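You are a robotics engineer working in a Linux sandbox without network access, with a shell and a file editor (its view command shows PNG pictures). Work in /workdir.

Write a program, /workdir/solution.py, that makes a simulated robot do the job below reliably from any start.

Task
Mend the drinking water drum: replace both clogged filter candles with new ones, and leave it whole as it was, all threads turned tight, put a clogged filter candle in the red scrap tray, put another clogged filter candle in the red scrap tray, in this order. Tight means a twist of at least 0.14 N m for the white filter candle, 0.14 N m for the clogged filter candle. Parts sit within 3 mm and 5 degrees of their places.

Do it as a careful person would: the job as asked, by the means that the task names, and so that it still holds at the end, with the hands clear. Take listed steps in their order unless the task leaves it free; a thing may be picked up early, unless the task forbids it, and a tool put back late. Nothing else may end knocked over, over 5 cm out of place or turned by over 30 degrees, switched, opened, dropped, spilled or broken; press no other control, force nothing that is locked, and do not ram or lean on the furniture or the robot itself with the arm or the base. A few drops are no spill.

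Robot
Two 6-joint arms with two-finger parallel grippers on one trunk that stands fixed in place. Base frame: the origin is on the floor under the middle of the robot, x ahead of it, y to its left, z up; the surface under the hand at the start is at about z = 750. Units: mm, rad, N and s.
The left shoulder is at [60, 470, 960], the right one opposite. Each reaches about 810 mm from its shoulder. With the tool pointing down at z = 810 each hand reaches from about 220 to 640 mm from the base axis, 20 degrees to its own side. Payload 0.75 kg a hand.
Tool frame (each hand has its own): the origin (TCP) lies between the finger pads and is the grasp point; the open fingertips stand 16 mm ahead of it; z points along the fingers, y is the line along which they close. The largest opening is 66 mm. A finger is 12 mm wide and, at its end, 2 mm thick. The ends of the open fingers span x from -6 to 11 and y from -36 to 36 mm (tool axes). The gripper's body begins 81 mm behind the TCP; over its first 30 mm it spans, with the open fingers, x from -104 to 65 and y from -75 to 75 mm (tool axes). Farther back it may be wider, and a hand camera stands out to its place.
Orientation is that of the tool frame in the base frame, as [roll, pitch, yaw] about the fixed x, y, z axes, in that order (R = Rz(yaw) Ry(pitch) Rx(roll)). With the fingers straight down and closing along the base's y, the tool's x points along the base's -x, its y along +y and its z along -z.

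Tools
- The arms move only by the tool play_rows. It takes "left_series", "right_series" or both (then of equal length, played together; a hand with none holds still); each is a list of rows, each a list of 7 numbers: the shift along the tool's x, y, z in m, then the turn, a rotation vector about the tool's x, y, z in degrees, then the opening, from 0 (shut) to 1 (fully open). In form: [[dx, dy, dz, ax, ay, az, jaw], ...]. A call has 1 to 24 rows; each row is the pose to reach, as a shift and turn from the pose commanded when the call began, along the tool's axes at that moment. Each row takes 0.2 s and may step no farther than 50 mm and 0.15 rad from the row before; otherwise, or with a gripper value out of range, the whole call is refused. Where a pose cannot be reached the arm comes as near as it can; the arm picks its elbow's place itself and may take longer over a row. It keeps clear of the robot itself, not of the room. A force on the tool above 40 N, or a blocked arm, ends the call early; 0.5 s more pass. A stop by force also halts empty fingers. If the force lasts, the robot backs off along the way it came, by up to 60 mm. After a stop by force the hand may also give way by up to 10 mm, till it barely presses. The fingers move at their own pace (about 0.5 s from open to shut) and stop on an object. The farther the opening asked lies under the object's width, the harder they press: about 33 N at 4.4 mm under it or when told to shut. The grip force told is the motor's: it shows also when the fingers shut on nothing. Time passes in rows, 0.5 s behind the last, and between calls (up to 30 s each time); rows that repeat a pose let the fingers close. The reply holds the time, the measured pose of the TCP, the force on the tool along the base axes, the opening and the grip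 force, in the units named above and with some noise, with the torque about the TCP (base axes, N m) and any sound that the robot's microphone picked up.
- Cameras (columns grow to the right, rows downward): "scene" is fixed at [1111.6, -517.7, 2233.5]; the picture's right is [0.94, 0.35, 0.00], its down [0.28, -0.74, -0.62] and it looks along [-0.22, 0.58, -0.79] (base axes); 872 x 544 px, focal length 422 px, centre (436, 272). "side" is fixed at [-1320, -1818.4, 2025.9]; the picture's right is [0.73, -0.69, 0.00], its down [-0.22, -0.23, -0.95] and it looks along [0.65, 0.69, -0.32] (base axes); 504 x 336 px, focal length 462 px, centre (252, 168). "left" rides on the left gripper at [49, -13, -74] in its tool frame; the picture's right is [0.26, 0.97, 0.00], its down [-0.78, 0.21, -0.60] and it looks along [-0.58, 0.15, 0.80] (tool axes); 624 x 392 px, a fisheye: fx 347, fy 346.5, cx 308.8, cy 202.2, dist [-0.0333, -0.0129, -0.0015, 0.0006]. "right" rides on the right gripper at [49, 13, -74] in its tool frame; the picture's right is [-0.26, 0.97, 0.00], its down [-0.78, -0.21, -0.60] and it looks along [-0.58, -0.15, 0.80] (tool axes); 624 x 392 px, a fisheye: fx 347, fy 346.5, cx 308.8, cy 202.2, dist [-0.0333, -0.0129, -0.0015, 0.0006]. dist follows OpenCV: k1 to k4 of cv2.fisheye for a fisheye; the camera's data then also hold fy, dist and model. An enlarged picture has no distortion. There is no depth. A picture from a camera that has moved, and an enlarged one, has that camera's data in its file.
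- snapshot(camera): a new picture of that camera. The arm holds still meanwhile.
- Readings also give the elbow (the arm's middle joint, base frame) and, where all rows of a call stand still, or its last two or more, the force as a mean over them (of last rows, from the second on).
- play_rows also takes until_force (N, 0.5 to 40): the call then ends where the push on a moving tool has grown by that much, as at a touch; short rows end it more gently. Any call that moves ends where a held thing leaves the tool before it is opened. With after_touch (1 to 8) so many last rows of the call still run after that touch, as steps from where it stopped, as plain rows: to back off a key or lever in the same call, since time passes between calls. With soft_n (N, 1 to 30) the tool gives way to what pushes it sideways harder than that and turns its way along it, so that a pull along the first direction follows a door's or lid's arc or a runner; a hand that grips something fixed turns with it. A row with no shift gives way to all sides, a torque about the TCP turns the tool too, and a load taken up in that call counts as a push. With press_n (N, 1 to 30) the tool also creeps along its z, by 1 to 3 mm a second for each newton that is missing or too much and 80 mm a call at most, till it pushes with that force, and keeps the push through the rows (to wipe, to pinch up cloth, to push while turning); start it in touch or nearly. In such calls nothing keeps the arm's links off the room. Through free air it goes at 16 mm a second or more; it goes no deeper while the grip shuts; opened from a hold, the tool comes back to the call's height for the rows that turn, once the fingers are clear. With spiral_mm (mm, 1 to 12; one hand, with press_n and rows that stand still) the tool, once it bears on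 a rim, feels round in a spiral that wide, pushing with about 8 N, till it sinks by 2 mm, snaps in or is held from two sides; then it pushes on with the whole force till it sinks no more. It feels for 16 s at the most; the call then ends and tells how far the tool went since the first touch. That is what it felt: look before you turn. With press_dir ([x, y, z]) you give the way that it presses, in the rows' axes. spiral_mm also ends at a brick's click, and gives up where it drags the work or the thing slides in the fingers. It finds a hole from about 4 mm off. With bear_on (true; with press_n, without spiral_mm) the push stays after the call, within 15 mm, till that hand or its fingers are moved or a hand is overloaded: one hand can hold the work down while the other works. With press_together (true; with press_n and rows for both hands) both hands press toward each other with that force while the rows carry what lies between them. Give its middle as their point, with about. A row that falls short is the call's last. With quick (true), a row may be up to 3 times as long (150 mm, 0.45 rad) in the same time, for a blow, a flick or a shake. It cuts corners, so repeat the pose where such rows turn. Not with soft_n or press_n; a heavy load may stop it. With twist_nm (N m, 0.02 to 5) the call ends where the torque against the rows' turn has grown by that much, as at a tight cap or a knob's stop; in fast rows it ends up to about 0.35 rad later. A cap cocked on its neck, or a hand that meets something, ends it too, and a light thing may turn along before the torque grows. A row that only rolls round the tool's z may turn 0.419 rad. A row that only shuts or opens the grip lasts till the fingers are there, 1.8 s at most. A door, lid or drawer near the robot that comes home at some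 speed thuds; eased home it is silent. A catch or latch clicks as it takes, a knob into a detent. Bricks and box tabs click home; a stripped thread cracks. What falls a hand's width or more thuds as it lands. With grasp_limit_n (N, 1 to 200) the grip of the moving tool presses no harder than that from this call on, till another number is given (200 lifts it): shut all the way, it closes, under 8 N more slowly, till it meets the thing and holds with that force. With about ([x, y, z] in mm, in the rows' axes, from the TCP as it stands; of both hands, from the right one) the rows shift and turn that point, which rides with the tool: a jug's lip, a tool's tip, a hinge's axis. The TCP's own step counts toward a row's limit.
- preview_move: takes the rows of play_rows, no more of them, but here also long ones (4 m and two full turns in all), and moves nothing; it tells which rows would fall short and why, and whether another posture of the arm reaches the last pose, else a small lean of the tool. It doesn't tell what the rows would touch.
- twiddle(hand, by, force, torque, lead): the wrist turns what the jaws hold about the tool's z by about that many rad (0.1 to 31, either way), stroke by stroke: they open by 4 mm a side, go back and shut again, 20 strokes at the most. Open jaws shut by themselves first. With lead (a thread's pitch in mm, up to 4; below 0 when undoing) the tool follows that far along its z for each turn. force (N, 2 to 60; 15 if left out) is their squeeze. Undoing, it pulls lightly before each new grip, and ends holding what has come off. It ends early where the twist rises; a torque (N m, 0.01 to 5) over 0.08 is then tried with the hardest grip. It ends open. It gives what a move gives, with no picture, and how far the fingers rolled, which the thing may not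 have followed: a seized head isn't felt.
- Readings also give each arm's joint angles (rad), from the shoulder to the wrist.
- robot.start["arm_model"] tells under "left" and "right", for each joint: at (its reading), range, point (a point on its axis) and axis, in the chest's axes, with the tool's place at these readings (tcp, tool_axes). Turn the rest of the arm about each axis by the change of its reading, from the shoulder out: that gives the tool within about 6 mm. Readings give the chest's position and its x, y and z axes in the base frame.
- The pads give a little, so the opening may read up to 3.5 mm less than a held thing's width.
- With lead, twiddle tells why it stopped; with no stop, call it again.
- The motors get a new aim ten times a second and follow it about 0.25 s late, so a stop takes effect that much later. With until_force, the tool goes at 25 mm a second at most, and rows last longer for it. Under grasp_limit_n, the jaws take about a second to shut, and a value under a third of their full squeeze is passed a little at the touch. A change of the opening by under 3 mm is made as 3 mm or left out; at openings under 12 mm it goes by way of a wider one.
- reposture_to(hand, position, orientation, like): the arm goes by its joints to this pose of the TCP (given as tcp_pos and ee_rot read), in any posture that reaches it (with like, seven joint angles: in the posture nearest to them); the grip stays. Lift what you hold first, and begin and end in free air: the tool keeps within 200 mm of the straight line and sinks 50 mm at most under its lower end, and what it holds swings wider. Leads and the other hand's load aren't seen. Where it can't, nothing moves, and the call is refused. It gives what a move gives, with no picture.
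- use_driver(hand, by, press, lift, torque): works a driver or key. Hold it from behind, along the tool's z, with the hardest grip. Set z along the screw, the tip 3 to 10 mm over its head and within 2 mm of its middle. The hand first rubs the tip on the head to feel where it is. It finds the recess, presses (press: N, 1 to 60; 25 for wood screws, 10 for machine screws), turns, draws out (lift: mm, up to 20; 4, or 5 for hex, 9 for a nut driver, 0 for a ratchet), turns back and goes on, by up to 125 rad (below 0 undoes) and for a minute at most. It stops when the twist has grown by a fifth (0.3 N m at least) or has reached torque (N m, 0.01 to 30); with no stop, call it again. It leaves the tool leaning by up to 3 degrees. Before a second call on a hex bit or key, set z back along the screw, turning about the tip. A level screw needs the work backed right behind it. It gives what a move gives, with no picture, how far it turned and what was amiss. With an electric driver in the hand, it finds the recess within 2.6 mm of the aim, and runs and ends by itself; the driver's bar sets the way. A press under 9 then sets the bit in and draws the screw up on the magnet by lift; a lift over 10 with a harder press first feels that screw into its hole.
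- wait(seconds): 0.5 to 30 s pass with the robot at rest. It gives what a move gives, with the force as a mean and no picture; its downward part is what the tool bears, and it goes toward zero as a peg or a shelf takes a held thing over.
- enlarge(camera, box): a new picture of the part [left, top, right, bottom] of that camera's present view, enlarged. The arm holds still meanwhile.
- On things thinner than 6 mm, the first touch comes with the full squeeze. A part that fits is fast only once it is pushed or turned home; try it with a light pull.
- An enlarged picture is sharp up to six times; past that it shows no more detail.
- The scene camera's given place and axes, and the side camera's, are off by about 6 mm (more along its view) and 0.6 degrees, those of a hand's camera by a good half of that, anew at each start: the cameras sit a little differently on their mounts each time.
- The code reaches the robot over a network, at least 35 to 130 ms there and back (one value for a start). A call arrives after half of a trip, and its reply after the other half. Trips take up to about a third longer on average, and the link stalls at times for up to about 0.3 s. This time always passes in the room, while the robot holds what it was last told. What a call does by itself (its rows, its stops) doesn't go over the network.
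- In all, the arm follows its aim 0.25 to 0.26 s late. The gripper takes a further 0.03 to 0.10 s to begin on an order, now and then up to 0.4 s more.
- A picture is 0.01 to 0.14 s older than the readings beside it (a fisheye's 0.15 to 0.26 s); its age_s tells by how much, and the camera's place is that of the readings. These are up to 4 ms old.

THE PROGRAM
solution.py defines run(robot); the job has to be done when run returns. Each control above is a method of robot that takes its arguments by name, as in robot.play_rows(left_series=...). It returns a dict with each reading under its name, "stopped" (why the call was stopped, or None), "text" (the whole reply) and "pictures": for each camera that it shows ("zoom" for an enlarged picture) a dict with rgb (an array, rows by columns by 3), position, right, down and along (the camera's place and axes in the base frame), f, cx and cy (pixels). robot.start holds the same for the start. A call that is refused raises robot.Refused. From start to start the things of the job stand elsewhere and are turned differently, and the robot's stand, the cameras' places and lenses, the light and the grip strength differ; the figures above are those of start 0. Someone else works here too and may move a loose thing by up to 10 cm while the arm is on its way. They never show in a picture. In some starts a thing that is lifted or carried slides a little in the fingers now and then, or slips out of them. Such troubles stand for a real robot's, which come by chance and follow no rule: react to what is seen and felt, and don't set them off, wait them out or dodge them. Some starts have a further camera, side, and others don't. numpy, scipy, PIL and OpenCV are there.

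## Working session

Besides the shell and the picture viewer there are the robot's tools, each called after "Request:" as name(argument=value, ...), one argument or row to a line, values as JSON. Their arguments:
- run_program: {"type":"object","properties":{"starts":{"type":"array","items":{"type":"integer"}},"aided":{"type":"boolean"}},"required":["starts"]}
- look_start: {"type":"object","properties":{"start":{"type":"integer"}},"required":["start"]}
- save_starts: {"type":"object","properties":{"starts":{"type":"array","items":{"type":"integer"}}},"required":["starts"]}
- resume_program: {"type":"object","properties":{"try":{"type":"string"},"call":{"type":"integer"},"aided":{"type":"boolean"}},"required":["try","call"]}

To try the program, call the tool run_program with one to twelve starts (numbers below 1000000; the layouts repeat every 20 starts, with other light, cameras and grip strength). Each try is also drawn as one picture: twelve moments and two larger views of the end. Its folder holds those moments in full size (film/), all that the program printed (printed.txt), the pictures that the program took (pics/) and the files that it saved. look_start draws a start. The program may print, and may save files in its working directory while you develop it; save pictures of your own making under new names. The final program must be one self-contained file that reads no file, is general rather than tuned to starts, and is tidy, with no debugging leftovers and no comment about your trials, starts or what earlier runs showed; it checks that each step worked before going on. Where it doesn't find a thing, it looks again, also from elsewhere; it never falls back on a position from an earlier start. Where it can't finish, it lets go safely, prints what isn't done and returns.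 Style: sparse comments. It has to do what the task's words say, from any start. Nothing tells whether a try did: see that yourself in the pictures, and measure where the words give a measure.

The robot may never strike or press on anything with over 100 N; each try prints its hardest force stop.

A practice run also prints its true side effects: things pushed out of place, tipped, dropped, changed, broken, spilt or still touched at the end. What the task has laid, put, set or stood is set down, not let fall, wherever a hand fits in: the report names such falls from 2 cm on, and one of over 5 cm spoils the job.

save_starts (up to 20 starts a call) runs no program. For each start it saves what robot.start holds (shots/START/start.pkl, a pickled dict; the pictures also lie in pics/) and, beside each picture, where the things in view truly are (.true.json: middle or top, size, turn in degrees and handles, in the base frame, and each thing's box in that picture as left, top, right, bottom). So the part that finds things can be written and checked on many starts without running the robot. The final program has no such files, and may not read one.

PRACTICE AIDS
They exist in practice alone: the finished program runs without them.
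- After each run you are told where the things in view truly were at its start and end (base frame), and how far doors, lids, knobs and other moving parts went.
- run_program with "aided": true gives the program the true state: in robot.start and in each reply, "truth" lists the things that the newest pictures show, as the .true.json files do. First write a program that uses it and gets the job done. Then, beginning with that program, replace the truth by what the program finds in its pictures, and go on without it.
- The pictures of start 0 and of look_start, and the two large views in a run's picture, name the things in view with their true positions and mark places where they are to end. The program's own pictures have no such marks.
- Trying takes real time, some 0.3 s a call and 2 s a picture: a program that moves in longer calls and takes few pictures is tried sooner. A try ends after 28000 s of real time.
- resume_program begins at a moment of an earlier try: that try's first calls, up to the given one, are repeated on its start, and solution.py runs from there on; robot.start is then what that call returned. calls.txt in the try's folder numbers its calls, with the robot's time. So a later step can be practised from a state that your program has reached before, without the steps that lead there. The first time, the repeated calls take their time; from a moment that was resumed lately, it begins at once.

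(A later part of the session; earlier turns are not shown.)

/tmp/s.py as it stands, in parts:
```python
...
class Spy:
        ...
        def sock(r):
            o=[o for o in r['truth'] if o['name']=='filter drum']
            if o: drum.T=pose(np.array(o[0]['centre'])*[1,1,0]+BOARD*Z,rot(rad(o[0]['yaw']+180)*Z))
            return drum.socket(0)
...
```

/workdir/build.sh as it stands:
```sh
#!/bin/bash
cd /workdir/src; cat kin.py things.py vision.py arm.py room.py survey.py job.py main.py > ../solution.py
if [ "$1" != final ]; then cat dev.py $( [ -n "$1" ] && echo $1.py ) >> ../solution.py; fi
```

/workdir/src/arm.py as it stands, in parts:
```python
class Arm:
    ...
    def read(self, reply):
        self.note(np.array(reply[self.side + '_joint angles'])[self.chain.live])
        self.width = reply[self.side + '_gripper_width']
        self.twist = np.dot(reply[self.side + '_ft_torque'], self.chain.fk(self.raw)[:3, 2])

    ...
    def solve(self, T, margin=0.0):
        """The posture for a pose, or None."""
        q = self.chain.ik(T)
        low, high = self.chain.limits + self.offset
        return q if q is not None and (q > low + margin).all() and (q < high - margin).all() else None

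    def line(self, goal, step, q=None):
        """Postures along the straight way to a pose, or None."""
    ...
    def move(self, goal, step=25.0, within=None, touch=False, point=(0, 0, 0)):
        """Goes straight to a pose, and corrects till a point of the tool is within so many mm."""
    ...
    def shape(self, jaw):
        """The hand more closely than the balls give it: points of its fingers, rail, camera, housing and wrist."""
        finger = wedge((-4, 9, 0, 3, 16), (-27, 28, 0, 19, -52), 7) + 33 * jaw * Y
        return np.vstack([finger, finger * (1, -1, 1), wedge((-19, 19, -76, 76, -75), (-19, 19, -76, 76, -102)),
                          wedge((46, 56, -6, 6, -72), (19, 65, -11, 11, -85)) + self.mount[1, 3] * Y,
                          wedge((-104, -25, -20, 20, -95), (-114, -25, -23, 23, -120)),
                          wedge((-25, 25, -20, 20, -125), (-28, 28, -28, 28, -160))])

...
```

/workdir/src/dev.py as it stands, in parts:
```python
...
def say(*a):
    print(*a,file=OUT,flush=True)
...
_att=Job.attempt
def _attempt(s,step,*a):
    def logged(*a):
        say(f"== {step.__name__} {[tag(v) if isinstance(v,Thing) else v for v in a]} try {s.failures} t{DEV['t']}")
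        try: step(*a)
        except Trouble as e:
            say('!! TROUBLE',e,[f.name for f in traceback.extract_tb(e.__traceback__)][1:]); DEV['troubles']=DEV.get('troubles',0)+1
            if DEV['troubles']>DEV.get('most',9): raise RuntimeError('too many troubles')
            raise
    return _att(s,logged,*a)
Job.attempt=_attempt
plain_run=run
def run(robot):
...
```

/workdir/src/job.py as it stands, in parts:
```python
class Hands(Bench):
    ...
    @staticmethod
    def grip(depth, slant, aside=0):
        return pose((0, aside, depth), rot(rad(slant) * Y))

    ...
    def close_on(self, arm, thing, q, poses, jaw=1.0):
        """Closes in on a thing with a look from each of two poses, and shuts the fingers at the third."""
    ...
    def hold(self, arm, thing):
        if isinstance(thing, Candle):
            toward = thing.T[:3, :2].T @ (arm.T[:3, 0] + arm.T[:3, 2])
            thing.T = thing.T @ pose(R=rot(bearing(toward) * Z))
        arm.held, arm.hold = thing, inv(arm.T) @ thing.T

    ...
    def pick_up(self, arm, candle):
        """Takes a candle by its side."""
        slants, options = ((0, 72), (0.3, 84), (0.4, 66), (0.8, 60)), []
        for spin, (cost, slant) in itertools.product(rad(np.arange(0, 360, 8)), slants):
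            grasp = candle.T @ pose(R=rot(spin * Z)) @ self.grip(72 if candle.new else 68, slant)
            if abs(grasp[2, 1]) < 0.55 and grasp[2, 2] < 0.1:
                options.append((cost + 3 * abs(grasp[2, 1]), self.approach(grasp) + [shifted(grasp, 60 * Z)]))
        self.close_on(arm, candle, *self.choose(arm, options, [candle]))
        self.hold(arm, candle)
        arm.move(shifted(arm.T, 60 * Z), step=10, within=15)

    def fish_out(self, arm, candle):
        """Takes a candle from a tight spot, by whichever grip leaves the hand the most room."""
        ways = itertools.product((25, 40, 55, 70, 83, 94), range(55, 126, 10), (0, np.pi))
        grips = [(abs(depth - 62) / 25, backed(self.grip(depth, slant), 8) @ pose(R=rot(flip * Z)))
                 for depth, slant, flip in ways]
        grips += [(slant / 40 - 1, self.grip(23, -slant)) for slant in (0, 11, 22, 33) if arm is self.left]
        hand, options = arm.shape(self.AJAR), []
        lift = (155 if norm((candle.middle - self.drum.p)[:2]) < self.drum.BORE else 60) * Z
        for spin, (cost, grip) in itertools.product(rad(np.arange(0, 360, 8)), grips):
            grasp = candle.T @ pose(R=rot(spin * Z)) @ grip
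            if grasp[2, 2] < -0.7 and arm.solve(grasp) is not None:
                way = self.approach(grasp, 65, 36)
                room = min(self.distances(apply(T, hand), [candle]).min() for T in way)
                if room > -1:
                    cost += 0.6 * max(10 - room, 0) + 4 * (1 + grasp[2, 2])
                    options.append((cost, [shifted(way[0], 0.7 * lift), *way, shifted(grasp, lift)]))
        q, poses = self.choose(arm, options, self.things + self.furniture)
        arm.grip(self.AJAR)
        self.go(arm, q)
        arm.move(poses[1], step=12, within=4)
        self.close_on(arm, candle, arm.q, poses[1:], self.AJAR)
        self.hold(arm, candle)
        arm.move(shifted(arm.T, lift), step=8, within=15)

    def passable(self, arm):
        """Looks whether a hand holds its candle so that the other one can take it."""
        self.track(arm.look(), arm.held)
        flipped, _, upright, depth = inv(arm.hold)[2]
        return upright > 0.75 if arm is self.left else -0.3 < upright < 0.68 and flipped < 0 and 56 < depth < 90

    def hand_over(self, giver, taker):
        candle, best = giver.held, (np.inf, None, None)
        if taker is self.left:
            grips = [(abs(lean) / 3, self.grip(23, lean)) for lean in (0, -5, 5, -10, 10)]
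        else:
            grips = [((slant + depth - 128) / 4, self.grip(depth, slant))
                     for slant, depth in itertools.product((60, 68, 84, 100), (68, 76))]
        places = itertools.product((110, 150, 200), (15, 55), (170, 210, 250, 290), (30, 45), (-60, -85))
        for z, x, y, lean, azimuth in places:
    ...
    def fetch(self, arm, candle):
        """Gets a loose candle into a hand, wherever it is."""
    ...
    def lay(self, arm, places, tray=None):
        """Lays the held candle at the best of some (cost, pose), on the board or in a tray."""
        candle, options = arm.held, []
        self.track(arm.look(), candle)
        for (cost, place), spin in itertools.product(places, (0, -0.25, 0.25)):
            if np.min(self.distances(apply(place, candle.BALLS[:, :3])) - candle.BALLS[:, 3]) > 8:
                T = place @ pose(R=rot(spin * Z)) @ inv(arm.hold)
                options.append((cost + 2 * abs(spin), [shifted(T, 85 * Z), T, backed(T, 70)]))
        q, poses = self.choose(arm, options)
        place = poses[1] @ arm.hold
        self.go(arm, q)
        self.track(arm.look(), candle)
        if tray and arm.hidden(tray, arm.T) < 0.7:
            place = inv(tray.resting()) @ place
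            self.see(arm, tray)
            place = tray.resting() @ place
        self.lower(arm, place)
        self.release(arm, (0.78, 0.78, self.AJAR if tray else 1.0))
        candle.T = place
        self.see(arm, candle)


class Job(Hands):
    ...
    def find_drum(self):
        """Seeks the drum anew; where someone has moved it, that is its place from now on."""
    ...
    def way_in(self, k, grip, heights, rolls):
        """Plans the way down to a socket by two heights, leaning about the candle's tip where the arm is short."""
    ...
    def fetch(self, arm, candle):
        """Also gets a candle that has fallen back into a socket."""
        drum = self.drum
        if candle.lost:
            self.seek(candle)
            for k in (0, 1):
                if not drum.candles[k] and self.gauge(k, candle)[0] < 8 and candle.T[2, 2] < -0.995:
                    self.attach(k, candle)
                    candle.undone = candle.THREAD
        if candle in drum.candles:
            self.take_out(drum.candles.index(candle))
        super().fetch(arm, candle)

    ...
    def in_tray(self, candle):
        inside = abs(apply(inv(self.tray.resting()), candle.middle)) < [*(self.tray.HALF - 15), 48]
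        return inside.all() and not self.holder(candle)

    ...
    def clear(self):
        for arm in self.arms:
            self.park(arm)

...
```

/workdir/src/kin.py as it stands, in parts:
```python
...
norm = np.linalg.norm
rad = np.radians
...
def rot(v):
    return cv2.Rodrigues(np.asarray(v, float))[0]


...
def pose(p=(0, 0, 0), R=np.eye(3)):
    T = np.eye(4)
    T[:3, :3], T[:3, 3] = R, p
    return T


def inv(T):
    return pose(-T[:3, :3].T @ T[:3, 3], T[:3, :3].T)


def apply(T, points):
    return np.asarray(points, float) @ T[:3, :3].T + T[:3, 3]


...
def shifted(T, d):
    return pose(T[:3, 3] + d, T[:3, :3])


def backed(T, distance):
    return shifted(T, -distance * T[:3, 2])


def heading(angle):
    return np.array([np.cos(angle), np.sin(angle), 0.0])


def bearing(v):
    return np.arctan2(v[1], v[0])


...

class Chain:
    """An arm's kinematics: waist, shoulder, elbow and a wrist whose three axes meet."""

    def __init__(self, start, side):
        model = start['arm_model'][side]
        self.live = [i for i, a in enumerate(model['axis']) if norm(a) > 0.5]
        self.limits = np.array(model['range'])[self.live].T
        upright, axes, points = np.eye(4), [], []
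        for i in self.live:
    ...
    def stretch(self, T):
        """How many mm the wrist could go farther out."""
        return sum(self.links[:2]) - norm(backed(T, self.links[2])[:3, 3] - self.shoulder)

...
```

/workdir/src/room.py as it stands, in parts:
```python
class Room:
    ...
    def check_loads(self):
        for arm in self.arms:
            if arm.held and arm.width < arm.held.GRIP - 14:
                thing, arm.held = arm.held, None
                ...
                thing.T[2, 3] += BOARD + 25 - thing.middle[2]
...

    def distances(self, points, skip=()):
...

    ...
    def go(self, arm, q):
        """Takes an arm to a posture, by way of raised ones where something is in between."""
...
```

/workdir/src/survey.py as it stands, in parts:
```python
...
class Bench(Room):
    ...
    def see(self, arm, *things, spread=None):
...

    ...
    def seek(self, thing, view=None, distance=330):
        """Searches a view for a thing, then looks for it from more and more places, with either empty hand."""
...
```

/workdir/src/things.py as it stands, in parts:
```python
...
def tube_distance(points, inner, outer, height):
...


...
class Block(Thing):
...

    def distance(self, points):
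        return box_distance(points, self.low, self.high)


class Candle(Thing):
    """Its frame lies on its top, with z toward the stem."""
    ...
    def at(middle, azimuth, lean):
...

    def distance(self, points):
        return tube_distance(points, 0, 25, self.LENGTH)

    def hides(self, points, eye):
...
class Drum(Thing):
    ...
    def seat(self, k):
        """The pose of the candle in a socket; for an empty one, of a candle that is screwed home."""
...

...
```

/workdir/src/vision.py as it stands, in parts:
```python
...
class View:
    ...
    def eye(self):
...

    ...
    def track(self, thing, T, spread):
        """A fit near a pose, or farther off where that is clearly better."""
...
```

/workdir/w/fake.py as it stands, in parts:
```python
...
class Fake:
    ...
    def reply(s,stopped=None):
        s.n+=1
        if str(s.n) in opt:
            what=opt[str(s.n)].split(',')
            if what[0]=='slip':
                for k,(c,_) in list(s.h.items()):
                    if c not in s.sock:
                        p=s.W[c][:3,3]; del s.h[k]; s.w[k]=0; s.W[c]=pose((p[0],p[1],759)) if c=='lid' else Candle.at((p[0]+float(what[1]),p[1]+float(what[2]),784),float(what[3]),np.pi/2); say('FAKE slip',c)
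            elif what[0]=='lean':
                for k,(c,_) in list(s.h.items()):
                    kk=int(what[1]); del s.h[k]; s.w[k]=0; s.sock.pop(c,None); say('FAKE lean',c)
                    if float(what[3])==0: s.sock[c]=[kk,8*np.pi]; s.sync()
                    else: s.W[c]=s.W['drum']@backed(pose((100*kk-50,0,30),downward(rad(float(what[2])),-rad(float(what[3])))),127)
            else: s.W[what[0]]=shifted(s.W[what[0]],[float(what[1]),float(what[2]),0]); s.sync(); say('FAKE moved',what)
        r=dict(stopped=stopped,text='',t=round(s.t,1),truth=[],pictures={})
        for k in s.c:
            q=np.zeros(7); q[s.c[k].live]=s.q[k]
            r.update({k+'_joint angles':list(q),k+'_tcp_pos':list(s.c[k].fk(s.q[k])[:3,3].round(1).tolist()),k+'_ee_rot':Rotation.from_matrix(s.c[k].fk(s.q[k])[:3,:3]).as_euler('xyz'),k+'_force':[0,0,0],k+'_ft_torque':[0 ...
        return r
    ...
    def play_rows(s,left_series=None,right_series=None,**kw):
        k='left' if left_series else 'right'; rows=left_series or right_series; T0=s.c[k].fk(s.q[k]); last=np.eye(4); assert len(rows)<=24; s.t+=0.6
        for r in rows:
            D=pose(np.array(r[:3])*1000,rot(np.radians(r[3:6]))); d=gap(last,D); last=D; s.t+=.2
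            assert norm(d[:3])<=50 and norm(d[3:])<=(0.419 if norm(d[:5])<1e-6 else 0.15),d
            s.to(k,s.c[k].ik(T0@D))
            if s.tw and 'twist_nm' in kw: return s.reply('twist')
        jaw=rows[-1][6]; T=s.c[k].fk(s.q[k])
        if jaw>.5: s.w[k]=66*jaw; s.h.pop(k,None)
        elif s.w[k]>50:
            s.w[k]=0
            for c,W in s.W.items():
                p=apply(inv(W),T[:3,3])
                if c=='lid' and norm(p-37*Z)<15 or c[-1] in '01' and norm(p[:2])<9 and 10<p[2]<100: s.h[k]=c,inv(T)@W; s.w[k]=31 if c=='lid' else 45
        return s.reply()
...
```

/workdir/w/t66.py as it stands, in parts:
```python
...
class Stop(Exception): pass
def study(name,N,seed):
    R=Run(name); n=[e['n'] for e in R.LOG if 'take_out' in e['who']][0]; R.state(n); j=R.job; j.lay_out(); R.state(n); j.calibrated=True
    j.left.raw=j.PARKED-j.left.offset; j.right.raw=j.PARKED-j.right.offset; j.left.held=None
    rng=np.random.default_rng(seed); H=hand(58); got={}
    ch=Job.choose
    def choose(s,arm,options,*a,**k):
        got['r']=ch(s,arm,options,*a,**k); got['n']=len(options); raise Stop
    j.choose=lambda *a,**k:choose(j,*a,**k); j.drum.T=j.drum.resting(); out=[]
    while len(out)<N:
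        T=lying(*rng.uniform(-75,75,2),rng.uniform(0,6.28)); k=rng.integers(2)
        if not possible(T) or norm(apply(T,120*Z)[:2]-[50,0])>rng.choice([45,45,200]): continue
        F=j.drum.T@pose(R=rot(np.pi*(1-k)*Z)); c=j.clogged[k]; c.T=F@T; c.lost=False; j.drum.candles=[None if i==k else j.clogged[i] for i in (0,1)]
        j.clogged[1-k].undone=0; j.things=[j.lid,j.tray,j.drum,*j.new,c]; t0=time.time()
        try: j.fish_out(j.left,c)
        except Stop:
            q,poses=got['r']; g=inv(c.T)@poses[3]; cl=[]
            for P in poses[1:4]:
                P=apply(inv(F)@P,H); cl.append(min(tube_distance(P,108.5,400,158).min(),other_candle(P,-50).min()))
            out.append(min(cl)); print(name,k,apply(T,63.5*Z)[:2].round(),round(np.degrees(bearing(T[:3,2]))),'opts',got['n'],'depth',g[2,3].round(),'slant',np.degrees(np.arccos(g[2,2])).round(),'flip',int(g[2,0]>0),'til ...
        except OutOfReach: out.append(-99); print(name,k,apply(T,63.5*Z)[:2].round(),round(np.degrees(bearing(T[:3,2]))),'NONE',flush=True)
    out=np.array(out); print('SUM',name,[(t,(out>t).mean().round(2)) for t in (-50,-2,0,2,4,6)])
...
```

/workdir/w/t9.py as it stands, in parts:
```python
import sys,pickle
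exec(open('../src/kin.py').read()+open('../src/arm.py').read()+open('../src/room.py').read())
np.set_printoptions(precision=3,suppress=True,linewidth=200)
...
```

View /workdir/w/o.png

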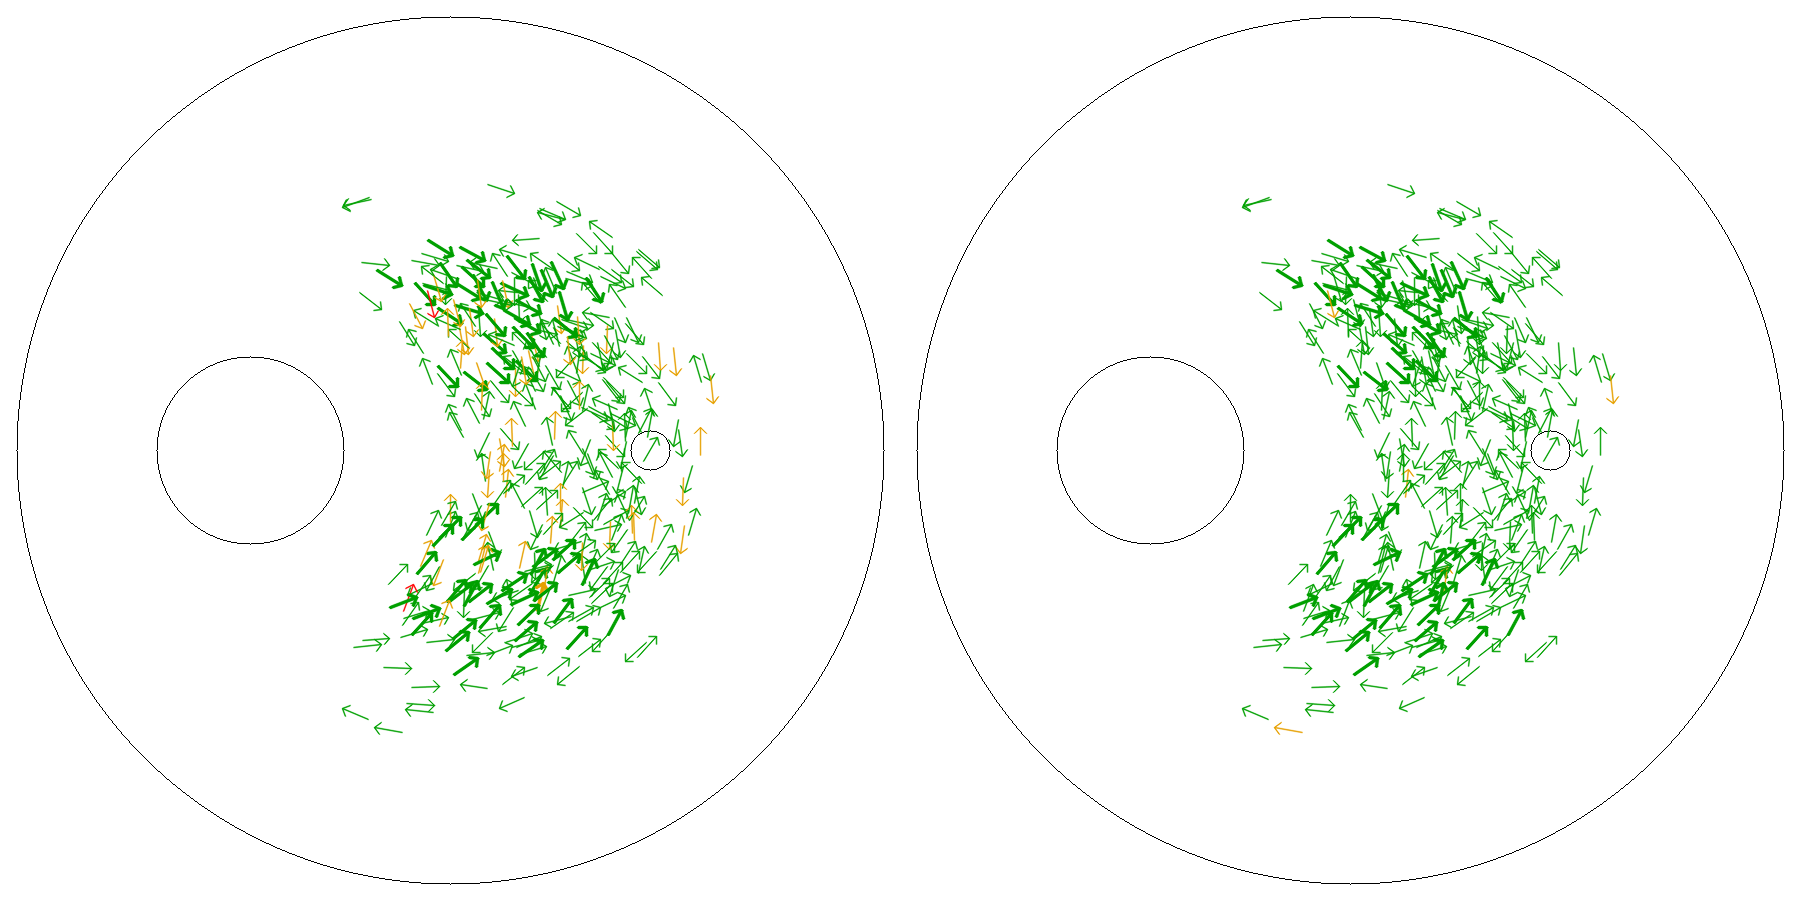

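```bash
cd /workdir; python - <<'EOF'
p='src/things.py'; s=open(p).read()
s=s.replace("        return tube_distance(points, 0, 25, self.LENGTH)\n","        return tube_distance(points - 15 * Z, 0, 9.5, self.LENGTH - 30) - 15\n")
s=s.replace('''    def distance(self, points):
        return np.min([tube_distance(points, self.BORE, self.RADIUS, self.HEIGHT),''','''    def distance(self, points, wall=RADIUS):
        return np.min([tube_distance(points, self.BORE, wall, self.HEIGHT),''')
open(p,'w').write(s)

p='src/job.py'; s=open(p).read()
s=s.replace('''    def grip(depth, slant, aside=0):
        return pose((0, aside, depth), rot(rad(slant) * Y))''','''    def grip(depth, slant, spin=0, roll=0):
        return pose(depth * Z, rot(rad(spin) * Z) @ rot(rad(slant) * Y) @ rot(rad(roll) * Z))''')
s=s.replace('''        for spin, (cost, slant) in itertools.product(rad(np.arange(0, 360, 8)), slants):
            grasp = candle.T @ pose(R=rot(spin * Z)) @ self.grip(72 if candle.new else 68, slant)''','''        for spin, (cost, slant) in itertools.product(range(0, 360, 8), slants):
            grasp = candle.T @ self.grip(72 if candle.new else 68, slant, spin)''')
old=s[s.index("    def fish_out(self"):s.index("    def passable(")]
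new='''    def fish_out(self, arm, candle):
        """Takes a candle from a tight spot, by whichever grip leaves the hand the most room."""
        drum, hand = self.drum, arm.shape(self.AJAR)
        inside = norm((candle.middle - drum.p)[:2]) < drum.BORE
        lift = (150 if inside else 60) * Z

        def way(grip):
            grasp = backed(candle.T @ self.grip(*grip), 9 * (grip[1] > 50))
            near = backed(grasp, 34)
            return [shifted(near, 0.65 * lift), shifted(near, 30 * Z), near, grasp, shifted(grasp, lift)]

        def room(T):
            points = apply(T, hand)
            return np.min(drum.distance(points - drum.p @ np.eye(3), 400) if inside else self.distances(points, [candle]))

        def cost(grip):
            poses = way(grip)
            slope = 1 + poses[0][2, 2]
            if slope > 0.3 or arm.chain.stretch(poses[-1]) < 8 or arm.solve(poses[0], 0.1) is None:
                return np.inf
            depth, slant, _, roll = grip
            awkward = abs(depth - 62) * (slant > 50) / 25 + abs(np.sin(rad(roll))) * 8 + 4 * slope
            return awkward + 0.6 * max(10 - min(room(T) for T in poses[2:4]), 0)

        # The bounds of depth, slant, spin and roll: by the side either way round, and by the top.
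        kinds = [((22, 55, -200, roll - 12), (94, 125, 200, roll + 12)) for roll in (0, 180)]
        kinds += [((23, -33, -200, 0), (23, 33, 200, 0))] * (arm is self.left)
        options = [(cost(grip), way(grip)) for kind in kinds for grip in search(cost, *kind, self.dice)]
        options = [(total, poses) for total, poses in options if total < 12]
        q, poses = self.choose(arm, options, self.things + self.furniture)
        arm.grip(self.AJAR)
        self.go(arm, q)
        arm.move(poses[1], step=12, within=4)
        self.close_on(arm, candle, arm.q, poses[1:], self.AJAR)
        self.hold(arm, candle)
        arm.move(shifted(arm.T, lift), step=8, within=15)

'''.replace("drum.distance(points - drum.p @ np.eye(3), 400) if inside else self.distances(points, [candle]))","drum.distance(apply(inv(drum.T), points), 400) if inside else self.distances(points, [candle]))")
s=s.replace(old,new)
open(p,'w').write(s)

p='src/kin.py'; s=open(p).read()
s=s.replace('''class Chain:''','''def search(cost, low, high, dice):
    """Some of the cheapest points within bounds, by a random search that narrows."""
    best = sorted(dice.uniform(low, high, (2500, len(low))), key=cost)[:12]
    for spread in (8, 5, 3, 2):
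        tries = np.clip(dice.normal(best, spread, (12, *np.shape(best))), low, high)
        best = sorted([*best, *np.vstack(tries)], key=cost)[:12]
    return best


class Chain:''',1)
open(p,'w').write(s)
EOF
cd w; sed -i "s/'slant',np.degrees/'tw',np.degrees(np.arcsin(g[2,1])).round(),'slant',np.degrees/" t66.py; (timeout 550 python t66.py 30 022_start80 > a.txt 2>&1 &); timeout 550 python t66.py 30 022_start70 > b.txt 2>&1; sleep 20; cat a.txt b.txt
```

```text
022_start80 0 [ 31. -19.] 33 opts 24 depth 85.0 tw 3.0 slant 75.0 flip 0 tilt 17.0 clear [15.3  9.4  8.5] hid [0.36, 0.32] q [ 0.51  0.24  1.67  0.29  1.09 -0.66] 11.2
022_start80 0 [ 48. -11.] -87 opts 24 depth 71.0 tw 12.0 slant 97.0 flip 1 tilt 17.0 clear [10.5  3.2  4. ] hid [0.1, 0.09] q [0.57 0.14 1.82 0.19 0.93 0.74] 10.6
022_start80 1 [-1. 52.] -13 opts 24 depth 68.0 tw -0.0 slant 110.0 flip 1 tilt 27.0 clear [16.7  9.   2.9] hid [0.22, 0.32] q [ 0.37  0.33  1.6   0.39  1.5  -1.47] 8.9
022_start80 0 [ 5. 41.] 142 opts 24 depth 38.0 tw -2.0 slant 77.0 flip 0 tilt 17.0 clear [18.2 10.   6.9] hid [0.05, 0.01] q [ 0.68  0.25  1.67 -0.27  1.04  1.74] 8.6
022_start80 1 [ 9. 25.] -45 opts 24 depth 93.0 tw -1.0 slant 96.0 flip 1 tilt 9.0 clear [19.5 11.5  8.4] hid [0.01, 0.01] q [ 0.45  0.34  1.5   0.05  1.45 -1.93] 10.0
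022_start80 1 [ 25. -22.] -125 opts 24 depth 33.0 tw 1.0 slant 88.0 flip 0 tilt 13.0 clear [17.   8.6  7.9] hid [0.01, 0.01] q [ 0.58  0.18  1.74 -0.23  1.18  0.01] 8.0
022_start80 1 [42. 20.] -96 opts 24 depth 60.0 tw 11.0 slant 85.0 flip 0 tilt 14.0 clear [14.3  6.2  4.4] hid [0.2, 0.19] q [ 0.63  0.17  1.76 -0.25  1.25  0.39] 8.6
022_start80 0 [27. 19.] -70 opts 24 depth 94.0 tw 12.0 slant 93.0 flip 1 tilt 9.0 clear [16.3  5.8  7.5] hid [0.01, 0.06] q [0.6  0.22 1.68 0.05 1.1  1.14] 9.1
022_start80 0 [ 50. -13.] 89 opts 24 depth 52.0 tw -12.0 slant 83.0 flip 0 tilt 20.0 clear [7.  1.2 3.3] hid [0.09, 0.15] q [0.54 0.13 1.85 0.29 0.92 0.59] 8.1
022_start80 1 [ 13. -44.] -168 opts 24 depth 45.0 tw -7.0 slant 101.0 flip 1 tilt 18.0 clear [13.1  6.7  6.9] hid [0.56, 0.54] q [ 0.6   0.32  1.56 -0.33  1.25  2.38] 9.1
022_start80 0 [ 42. -19.] 69 opts 24 depth 83.0 tw -12.0 slant 96.0 flip 1 tilt 17.0 clear [14.6  8.2  6. ] hid [0.01, 0.01] q [0.49 0.42 1.4  0.29 1.41 2.97] 8.1
022_start80 0 [ 11. -23.] -147 opts 24 depth 56.0 tw 3.0 slant 76.0 flip 0 tilt 16.0 clear [21.9 11.   8.5] hid [0.22, 0.17] q [ 0.6   0.48  1.29 -0.    1.64  2.67] 8.3
022_start80 1 [47. 17.] 109 opts 24 depth 56.0 tw -6.0 slant 78.0 flip 0 tilt 21.0 clear [11.   4.4  4. ] hid [0.16, 0.15] q [ 0.48  0.47  1.33 -0.06  1.7  -2.19] 9.8
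022_start80 0 [-19.  45.] -7 opts 24 depth 78.0 tw 2.0 slant 109.0 flip 1 tilt 23.0 clear [19.5 11.5  5. ] hid [0.19, 0.08] q [ 0.69  0.37  1.51 -0.43  1.28  2.32] 8.8
022_start80 1 [  4. -51.] 39 opts 24 depth 96.0 tw -2.0 slant 102.0 flip 1 tilt 18.0 clear [16.1 10.9  6.1] hid [0.01, 0.01] q [ 0.53  0.13  1.83 -0.19  0.91 -0.35] 8.7
022_start80 1 [23. 49.] 166 opts 24 depth 73.0 tw 1.0 slant 74.0 flip 0 tilt 25.0 clear [19.1  6.8  1.1] hid [0.28, 0.26] q [ 0.38  0.34  1.57  0.32  1.53 -1.47] 8.9
022_start80 1 [ 48. -27.] 37 opts 24 depth 61.0 tw -0.0 slant 88.0 flip 1 tilt 18.0 clear [11.8  6.8  5.8] hid [0.24, 0.17] q [ 0.58  0.24  1.68 -0.33  1.17 -0.24] 8.7
022_start80 1 [ 15. -38.] 96 opts 24 depth 42.0 tw 6.0 slant 101.0 flip 1 tilt 11.0 clear [17.2  4.9  4.2] hid [0.56, 0.48] q [ 0.5   0.32  1.53 -0.12  1.14  0.74] 10.0
022_start80 0 [ 9. 38.] -24 opts 24 depth 66.0 tw 0.0 slant 108.0 flip 1 tilt 21.0 clear [18.2 10.6  6.1] hid [0.24, 0.19] q [ 0.7   0.3   1.6  -0.39  1.14  2.03] 9.5
022_start80 1 [ 55. -40.] -134 opts 24 depth 65.0 tw 2.0 slant 88.0 flip 0 tilt 24.0 clear [5.7 3.9 2.7] hid [0.27, 0.2] q [ 0.61  0.24  1.71 -0.46  1.13 -0.02] 9.9
022_start80 1 [ 17. -19.] 45 opts 24 depth 79.0 tw -2.0 slant 100.0 flip 1 tilt 13.0 clear [20.3  9.8  9. ] hid [0.13, 0.01] q [ 0.52  0.12  1.82 -0.1   1.   -0.27] 9.5
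022_start80 1 [ 5. 42.] -10 opts 24 depth 60.0 tw -0.0 slant 107.0 flip 1 tilt 22.0 clear [19.7 11.6  4.6] hid [0.31, 0.22] q [ 0.39  0.29  1.63  0.35  1.41 -1.43] 8.9
022_start80 1 [-4. 23.] 113 opts 24 depth 20.0 tw -11.0 slant 80.0 flip 0 tilt 10.0 clear [18.2  5.9  7.6] hid [0.02, 0.07] q [ 0.44  0.41  1.39  0.11  1.47 -2.14] 7.8
022_start80 1 [26. 32.] -88 opts 24 depth 24.0 tw -12.0 slant 106.0 flip 1 tilt 19.0 clear [11.2  5.4  6.2] hid [0.68, 0.64] q [ 0.58  0.31  1.58  0.    1.59 -2.71] 7.1
022_start80 1 [  9. -38.] 31 opts 24 depth 71.0 tw -1.0 slant 108.0 flip 1 tilt 21.0 clear [17.  12.4  5.9] hid [0.24, 0.26] q [ 0.48  0.11  1.88 -0.01  0.78 -0.6 ] 7.1
022_start70 0 [ 31. -19.] 33 opts 24 depth 84.0 tw 8.0 slant 73.0 flip 0 tilt 19.0 clear [15.3  9.3  9. ] hid [0.37, 0.33] q [ 0.58  0.73  0.87  0.26  1.33 -0.6 ] 7.2
022_start70 0 [ 48. -11.] -87 opts 24 depth 63.0 tw 12.0 slant 100.0 flip 1 tilt 18.0 clear [11.6  3.5  2.1] hid [0.16, 0.16] q [0.65 0.63 1.05 0.08 1.17 0.9 ] 5.9
022_start70 1 [-1. 52.] -13 opts 24 depth 61.0 tw 1.0 slant 112.0 flip 1 tilt 28.0 clear [16.  11.2  2.8] hid [0.3, 0.37] q [ 0.47  0.87  0.67  0.46  1.79 -1.2 ] 7.2
022_start70 0 [ 5. 41.] 142 opts 24 depth 39.0 tw 0.0 slant 75.0 flip 0 tilt 20.0 clear [17.2  8.7  6.8] hid [0.09, 0.01] q [ 0.72  0.77  0.81 -0.28  1.34  1.67] 6.4
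022_start70 1 [ 9. 25.] -45 opts 24 depth 94.0 tw 5.0 slant 88.0 flip 1 tilt 3.0 clear [18.1  6.8  6.6] hid [0.01, 0.01] q [ 0.58  0.83  0.65 -0.04  1.69 -1.7 ] 7.4
022_start70 1 [ 25. -22.] -125 opts 24 depth 39.0 tw 2.0 slant 86.0 flip 0 tilt 12.0 clear [16.6  8.1  7.7] hid [0.04, 0.01] q [ 0.63  0.68  0.95 -0.21  1.44 -0.03] 7.2
022_start70 1 [42. 20.] -96 opts 24 depth 59.0 tw 10.0 slant 86.0 flip 0 tilt 13.0 clear [13.   4.3  4. ] hid [0.19, 0.18] q [ 0.66  0.72  0.88 -0.22  1.61  0.37] 7.4
022_start70 0 [27. 19.] -70 opts 14 depth 95.0 tw 5.0 slant 98.0 flip 1 tilt 17.0 clear [12.4  6.4  4.9] hid [0.01, 0.01] q [0.66 0.61 1.08 0.02 1.16 1.1 ] 6.4
022_start70 0 [ 50. -13.] 89 opts 24 depth 54.0 tw -11.0 slant 82.0 flip 0 tilt 21.0 clear [6.8 1.1 2.8] hid [0.13, 0.18] q [0.61 0.59 1.14 0.22 1.12 0.73] 6.6
022_start70 1 [ 13. -44.] -168 opts 24 depth 67.0 tw -1.0 slant 72.0 flip 0 tilt 25.0 clear [16.1 11.2  4.4] hid [0.29, 0.59] q [ 0.54  0.57  1.19  0.03  0.95 -0.87] 6.3
022_start70 0 [ 42. -19.] 69 NONE
022_start70 0 [ 11. -23.] -147 opts 24 depth 24.0 tw -7.0 slant 105.0 flip 1 tilt 16.0 clear [19.4 10.9 10.6] hid [0.62, 0.59] q [ 0.59  0.76  0.81  0.19  1.38 -0.56] 6.1
022_start70 1 [47. 17.] 109 opts 17 depth 90.0 tw -12.0 slant 99.0 flip 1 tilt 18.0 clear [ 8.3 -2.1 -3.3] hid [0.01, 0.07] q [ 0.71  0.74  0.85 -0.28  1.68  0.78] 7.6
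022_start70 0 [-19.  45.] -7 opts 12 depth 78.0 tw -1.0 slant 110.0 flip 1 tilt 31.0 clear [15.2 12.7  6.9] hid [0.21, 0.24] q [ 0.75  0.85  0.72 -0.52  1.46  2.27] 5.8
022_start70 1 [  4. -51.] 39 opts 24 depth 95.0 tw -1.0 slant 104.0 flip 1 tilt 20.0 clear [16.8 12.7  5.6] hid [0.01, 0.06] q [ 0.6   0.58  1.15 -0.18  1.1  -0.29] 5.9
022_start70 1 [23. 49.] 166 opts 24 depth 87.0 tw 0.0 slant 69.0 flip 0 tilt 28.0 clear [16.2 10.8  1.9] hid [0.37, 0.39] q [ 0.47  0.9   0.61  0.45  1.84 -1.22] 7.1
022_start70 1 [ 48. -27.] 37 opts 24 depth 50.0 tw 1.0 slant 95.0 flip 1 tilt 18.0 clear [12.4  6.9  5. ] hid [0.53, 0.41] q [ 0.62  0.69  0.95 -0.26  1.32 -0.28] 6.4
022_start70 1 [ 15. -38.] 96 opts 24 depth 27.0 tw -9.0 slant 117.0 flip 0 tilt 27.0 clear [12.9  3.9  6.8] hid [0.14, 0.15] q [ 0.61  0.72  0.94 -0.31  1.12 -2.16] 6.8
022_start70 0 [ 9. 38.] -24 opts 24 depth 68.0 tw -6.0 slant 107.0 flip 1 tilt 25.0 clear [15.  11.7  4.9] hid [0.25, 0.2] q [ 0.73  0.8   0.77 -0.39  1.38  1.85] 5.9
022_start70 1 [ 55. -40.] -134 opts 24 depth 59.0 tw -0.0 slant 87.0 flip 0 tilt 26.0 clear [8.8 7.8 2.7] hid [0.33, 0.17] q [ 0.66  0.72  0.93 -0.44  1.39 -0.06] 6.9
022_start70 1 [ 17. -19.] 45 opts 24 depth 83.0 tw 1.0 slant 98.0 flip 1 tilt 12.0 clear [19.2 10.6  8.8] hid [0.08, 0.01] q [ 0.61  0.62  1.04 -0.13  1.31 -0.15] 6.3
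022_start70 1 [ 5. 42.] -10 opts 24 depth 63.0 tw 1.0 slant 107.0 flip 1 tilt 22.0 clear [20.8  9.   4.9] hid [0.27, 0.21] q [ 0.48  0.85  0.67  0.37  1.76 -1.18] 7.6
022_start70 1 [-4. 23.] 113 opts 24 depth 57.0 tw -2.0 slant 74.0 flip 0 tilt 22.0 clear [ 3.8 -3.6 -4.7] hid [0.24, 0.28] q [ 0.46  0.74  0.88  0.38  1.51 -2.31] 7.9
022_start70 1 [26. 32.] -88 opts 24 depth 64.0 tw 1.0 slant 81.0 flip 0 tilt 12.0 clear [10.1 -1.3 -0.6] hid [0.24, 0.21] q [ 0.69  0.63  1.04 -0.21  1.45  0.71] 8.1
022_start70 1 [  9. -38.] 31 opts 24 depth 77.0 tw 0.0 slant 104.0 flip 1 tilt 19.0 clear [17.7 14.5  6.3] hid [0.19, 0.09] q [ 0.58  0.6   1.11 -0.09  1.12 -0.46] 7.7
022_start70 1 [14. 18.] -49 opts 24 depth 81.0 tw 11.0 slant 91.0 flip 1 tilt 1.0 clear [18.2  8.2  7.1] hid [0.01, 0.03] q [ 0.56  0.81  0.69  0.01  1.65 -1.67] 8.0
022_start70 0 [ 40. -37.] -126 opts 24 depth 25.0 tw -12.0 slant 104.0 flip 1 tilt 22.0 clear [7.3 4.1 4.4] hid [0.61, 0.59] q [ 0.57  0.76  0.84  0.33  1.32 -0.28] 7.7
022_start70 0 [-5. 47.] -16 opts 12 depth 72.0 tw -0.0 slant 113.0 flip 1 tilt 32.0 clear [12.6  9.9  8.9] hid [0.21, 0.42] q [ 0.77  0.83  0.77 -0.55  1.4   2.18] 6.6
022_start70 0 [39. 24.] -48 opts 24 depth 72.0 tw 1.0 slant 93.0 flip 1 tilt 17.0 clear [12.7  6.5  7.2] hid [0.08, 0.09] q [0.64 0.72 0.89 0.01 1.24 1.39] 6.2
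022_start70 0 [ 30. -33.] 67 NONE
SUM 022_start70 [(-50, np.float64(0.93)), (-2, np.float64(0.87)), (0, np.float64(0.83)), (2, np.float64(0.77)), (4, np.float64(0.63)), (6, np.float64(0.37))]
```

```bash
cd /workdir; python - <<'EOF'
p='src/job.py'; s=open(p).read()
s=s.replace('''        if candle.lost:
            self.seek(candle)
            for k in (0, 1):''','''        if candle.lost:
            self.track(self.seek(candle).view, drum)
            for k in (0, 1):''')
s=s.replace('''        candle.T = place
        self.see(arm, candle)''','''        candle.T, candle.fallen = place, False
        self.see(arm, candle)''')
s=s.replace('''            self.seek(candle)
        if not self.in_tray(candle):
            self.fetch(self.right, candle)''','''            self.seek(candle)
        if candle.fallen and self.in_tray(candle):
            with contextlib.suppress(OutOfReach):
                self.fetch(self.right, candle)
        if not self.in_tray(candle):
            self.fetch(self.right, candle)''')
open(p,'w').write(s)
EOF
cat > src/m12.py <<'EOF'
_lay_aside=Job.lay_aside
_rng={}; DEV['most']=14
def _drop(s,candle,n):
    rng=_rng.setdefault('r',np.random.default_rng(int(abs(s.robot.start['left_tcp_pos'][0])*100)))
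    arm=s.left; q,poses=s.way_in(0,inv(arm.hold),(155,52),np.linspace(-1,2.6,10)); s.go(arm,q)
    if n==0: T=shifted(poses[0],rng.uniform(3,15)*heading(rng.uniform(0,6.28)))
    else:
        for _ in range(200):
            a=bearing(s.drum.T[:3,0])+rng.choice([-1,1])*rng.uniform(0.5,1.5)
            tip=apply(s.drum.T@s.drum.seat(0),127*Z)+135*Z+rng.uniform(-12,12,3)*[1,1,0]
            Rm=rot(np.cross(Z,heading(a))*rng.uniform(.25,.5))@(poses[1]@arm.hold)[:3,:3]
            T=backed(pose(tip,Rm),127)@inv(arm.hold)
            if arm.chain.stretch(T)>8 and arm.line(T,25): break
        else: T=poses[0]
    arm.move(T,step=15,within=4); say('   DROP',n)
    arm.grip(0.87); arm.width=0; s.check_loads()
def lay_aside(s,candle):
    n=DEV.get('drops',0)
    if n<3:
        s.fetch(s.left,candle)
        if s.left.hold[2,2]<0.96: s.fetch(s.right,candle); s.fetch(s.left,candle)
        DEV['drops']=n+1; s.failures=0; _drop(s,candle,n)
    _lay_aside(s,candle)
    s.see(s.right,candle); s.find_drum(); s.clear(); raise RuntimeError('test over')
Job.lay_aside=lay_aside
def _attempt(s,step,*a):
    for k in range(3):
        if _attempt0(s,step,*a): return True
    return False
_attempt0=Job.attempt; Job.attempt=_attempt
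EOF
sed -i 's/^def _attempt(s,step,\*a):\n    for k/XX/' src/m12.py; python - <<'EOF'
p='/workdir/src/m12.py'; s=open(p).read()
s=s.replace("def _attempt(s,step","def _again(s,step").replace("Job.attempt=_attempt\n","Job.attempt=_again\n"); open(p,'w').write(s)
EOF
sed -n 1,200p src/job.py | awk 'length>120'; ./build.sh; cd w; grep -n "take_out.move" fake_0.txt | head -3
```

```text
            return np.min(drum.distance(apply(inv(drum.T), points), 400) if inside else self.distances(points, [candle]))
184:#123 t234.0 take_out.move l 5 [430.3, 200.4, 916.0] q [ 0.63  0.41  1.49 -0.    1.25  1.18] F [0, 0, 0] tw 0.0 w 45 
188:#125 t236.6 take_out.move l 10 [430.3, 200.4, 1044.0] q [ 0.63  0.35  1.15 -0.    1.65  1.18] F [0, 0, 0] tw 0.0 w 45 
440:#317 t521.4 take_out.move l 5 [430.0, 299.9, 916.0] q [0.43 0.25 1.73 0.   1.16 1.18] F [0, 0, 0] tw 0.0 w 45 
```

```bash
cd /workdir; python - <<'EOF'
p='src/job.py'; s=open(p).read()
s=s.replace('''            points = apply(T, hand)
            return np.min(drum.distance(apply(inv(drum.T), points), 400) if inside else self.distances(points, [candle]))
''','''            if inside:
                return drum.distance(apply(inv(drum.T) @ T, hand), wall=400).min()
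            return self.distances(apply(T, hand), [candle]).min()
''')
open(p,'w').write(s)
p='w/fake.py'; s=open(p).read()
s=s.replace("            elif what[0]=='lean':","""            elif what[0]=='flat':
                for k,(c,_) in list(s.h.items()):
                    del s.h[k]; s.w[k]=0; s.sock.pop(c,None); say('FAKE flat',c); s.W[c]=s.W['drum']@Candle.at((float(what[1]),float(what[2]),47.5),rad(float(what[3])),np.pi/2)
            elif what[0]=='lean':""").replace("norm(p[:2])<9 and","norm(p[:2])<12 and")
open(p,'w').write(s)
EOF
./build.sh; cd w; grep -n "take_out.move\|put_in.go" fake_0.txt fake_10.txt | cut -c1-100
```

```text
fake_0.txt:184:#123 t234.0 take_out.move l 5 [430.3, 200.4, 916.0] q [ 0.63  0.41  1.49 -0.    1.25 
fake_0.txt:188:#125 t236.6 take_out.move l 10 [430.3, 200.4, 1044.0] q [ 0.63  0.35  1.15 -0.    1.6
fake_0.txt:267:#183 t336.4 put_in.go l 17 [401.4, 220.3, 1155.2] q [0.63 0.1  1.14 0.   1.65 0.2 ] F
fake_0.txt:268:#184 t338.6 put_in.go l 8 [429.8, 199.6, 1044.5] q [0.63 0.35 1.14 0.   1.65 0.2 ] F 
fake_0.txt:440:#317 t521.4 take_out.move l 5 [430.0, 299.9, 916.0] q [0.43 0.25 1.73 0.   1.16 1.18]
fake_0.txt:444:#319 t524.0 take_out.move l 10 [430.0, 299.9, 1044.0] q [0.43 0.16 1.42 0.   1.56 1.1
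fake_0.txt:523:#377 t622.0 put_in.go l 20 [399.5, 313.6, 1142.9] q [ 0.43 -0.09  1.42  0.    1.56  0
fake_0.txt:524:#378 t624.2 put_in.go l 8 [430.1, 299.5, 1044.7] q [0.43 0.16 1.42 0.   1.56 0.2 ] F 
fake_10.txt:200:#133 t244.4 take_out.move l 5 [500.9, 123.0, 914.0] q [0.67 0.83 0.75 0.   1.56 1.18
fake_10.txt:204:#135 t247.0 take_out.move l 10 [484.2, 136.1, 1039.8] q [0.67 0.53 0.89 0.   1.52 1.
fake_10.txt:281:#191 t342.6 put_in.go l 16 [473.3, 144.6, 1106.2] q [0.67 0.41 0.89 0.   1.52 0.2 ] 
fake_10.txt:282:#192 t344.4 put_in.go l 6 [484.1, 136.2, 1042.2] q [0.67 0.53 0.89 0.   1.52 0.2 ] F
fake_10.txt:471:#338 t548.8 take_out.move l 5 [530.0, 200.0, 916.0] q [0.52 0.72 0.94 0.   1.47 1.18
fake_10.txt:475:#340 t551.4 take_out.move l 10 [511.3, 210.7, 1041.8] q [0.52 0.44 1.04 0.   1.46 1.
fake_10.txt:553:#397 t649.4 put_in.go l 16 [479.6, 228.9, 1168.3] q [0.52 0.18 1.03 0.   1.46 0.2 ] 
fake_10.txt:554:#398 t651.6 put_in.go l 8 [511.2, 210.8, 1042.1] q [0.52 0.43 1.03 0.   1.46 0.2 ] F
```

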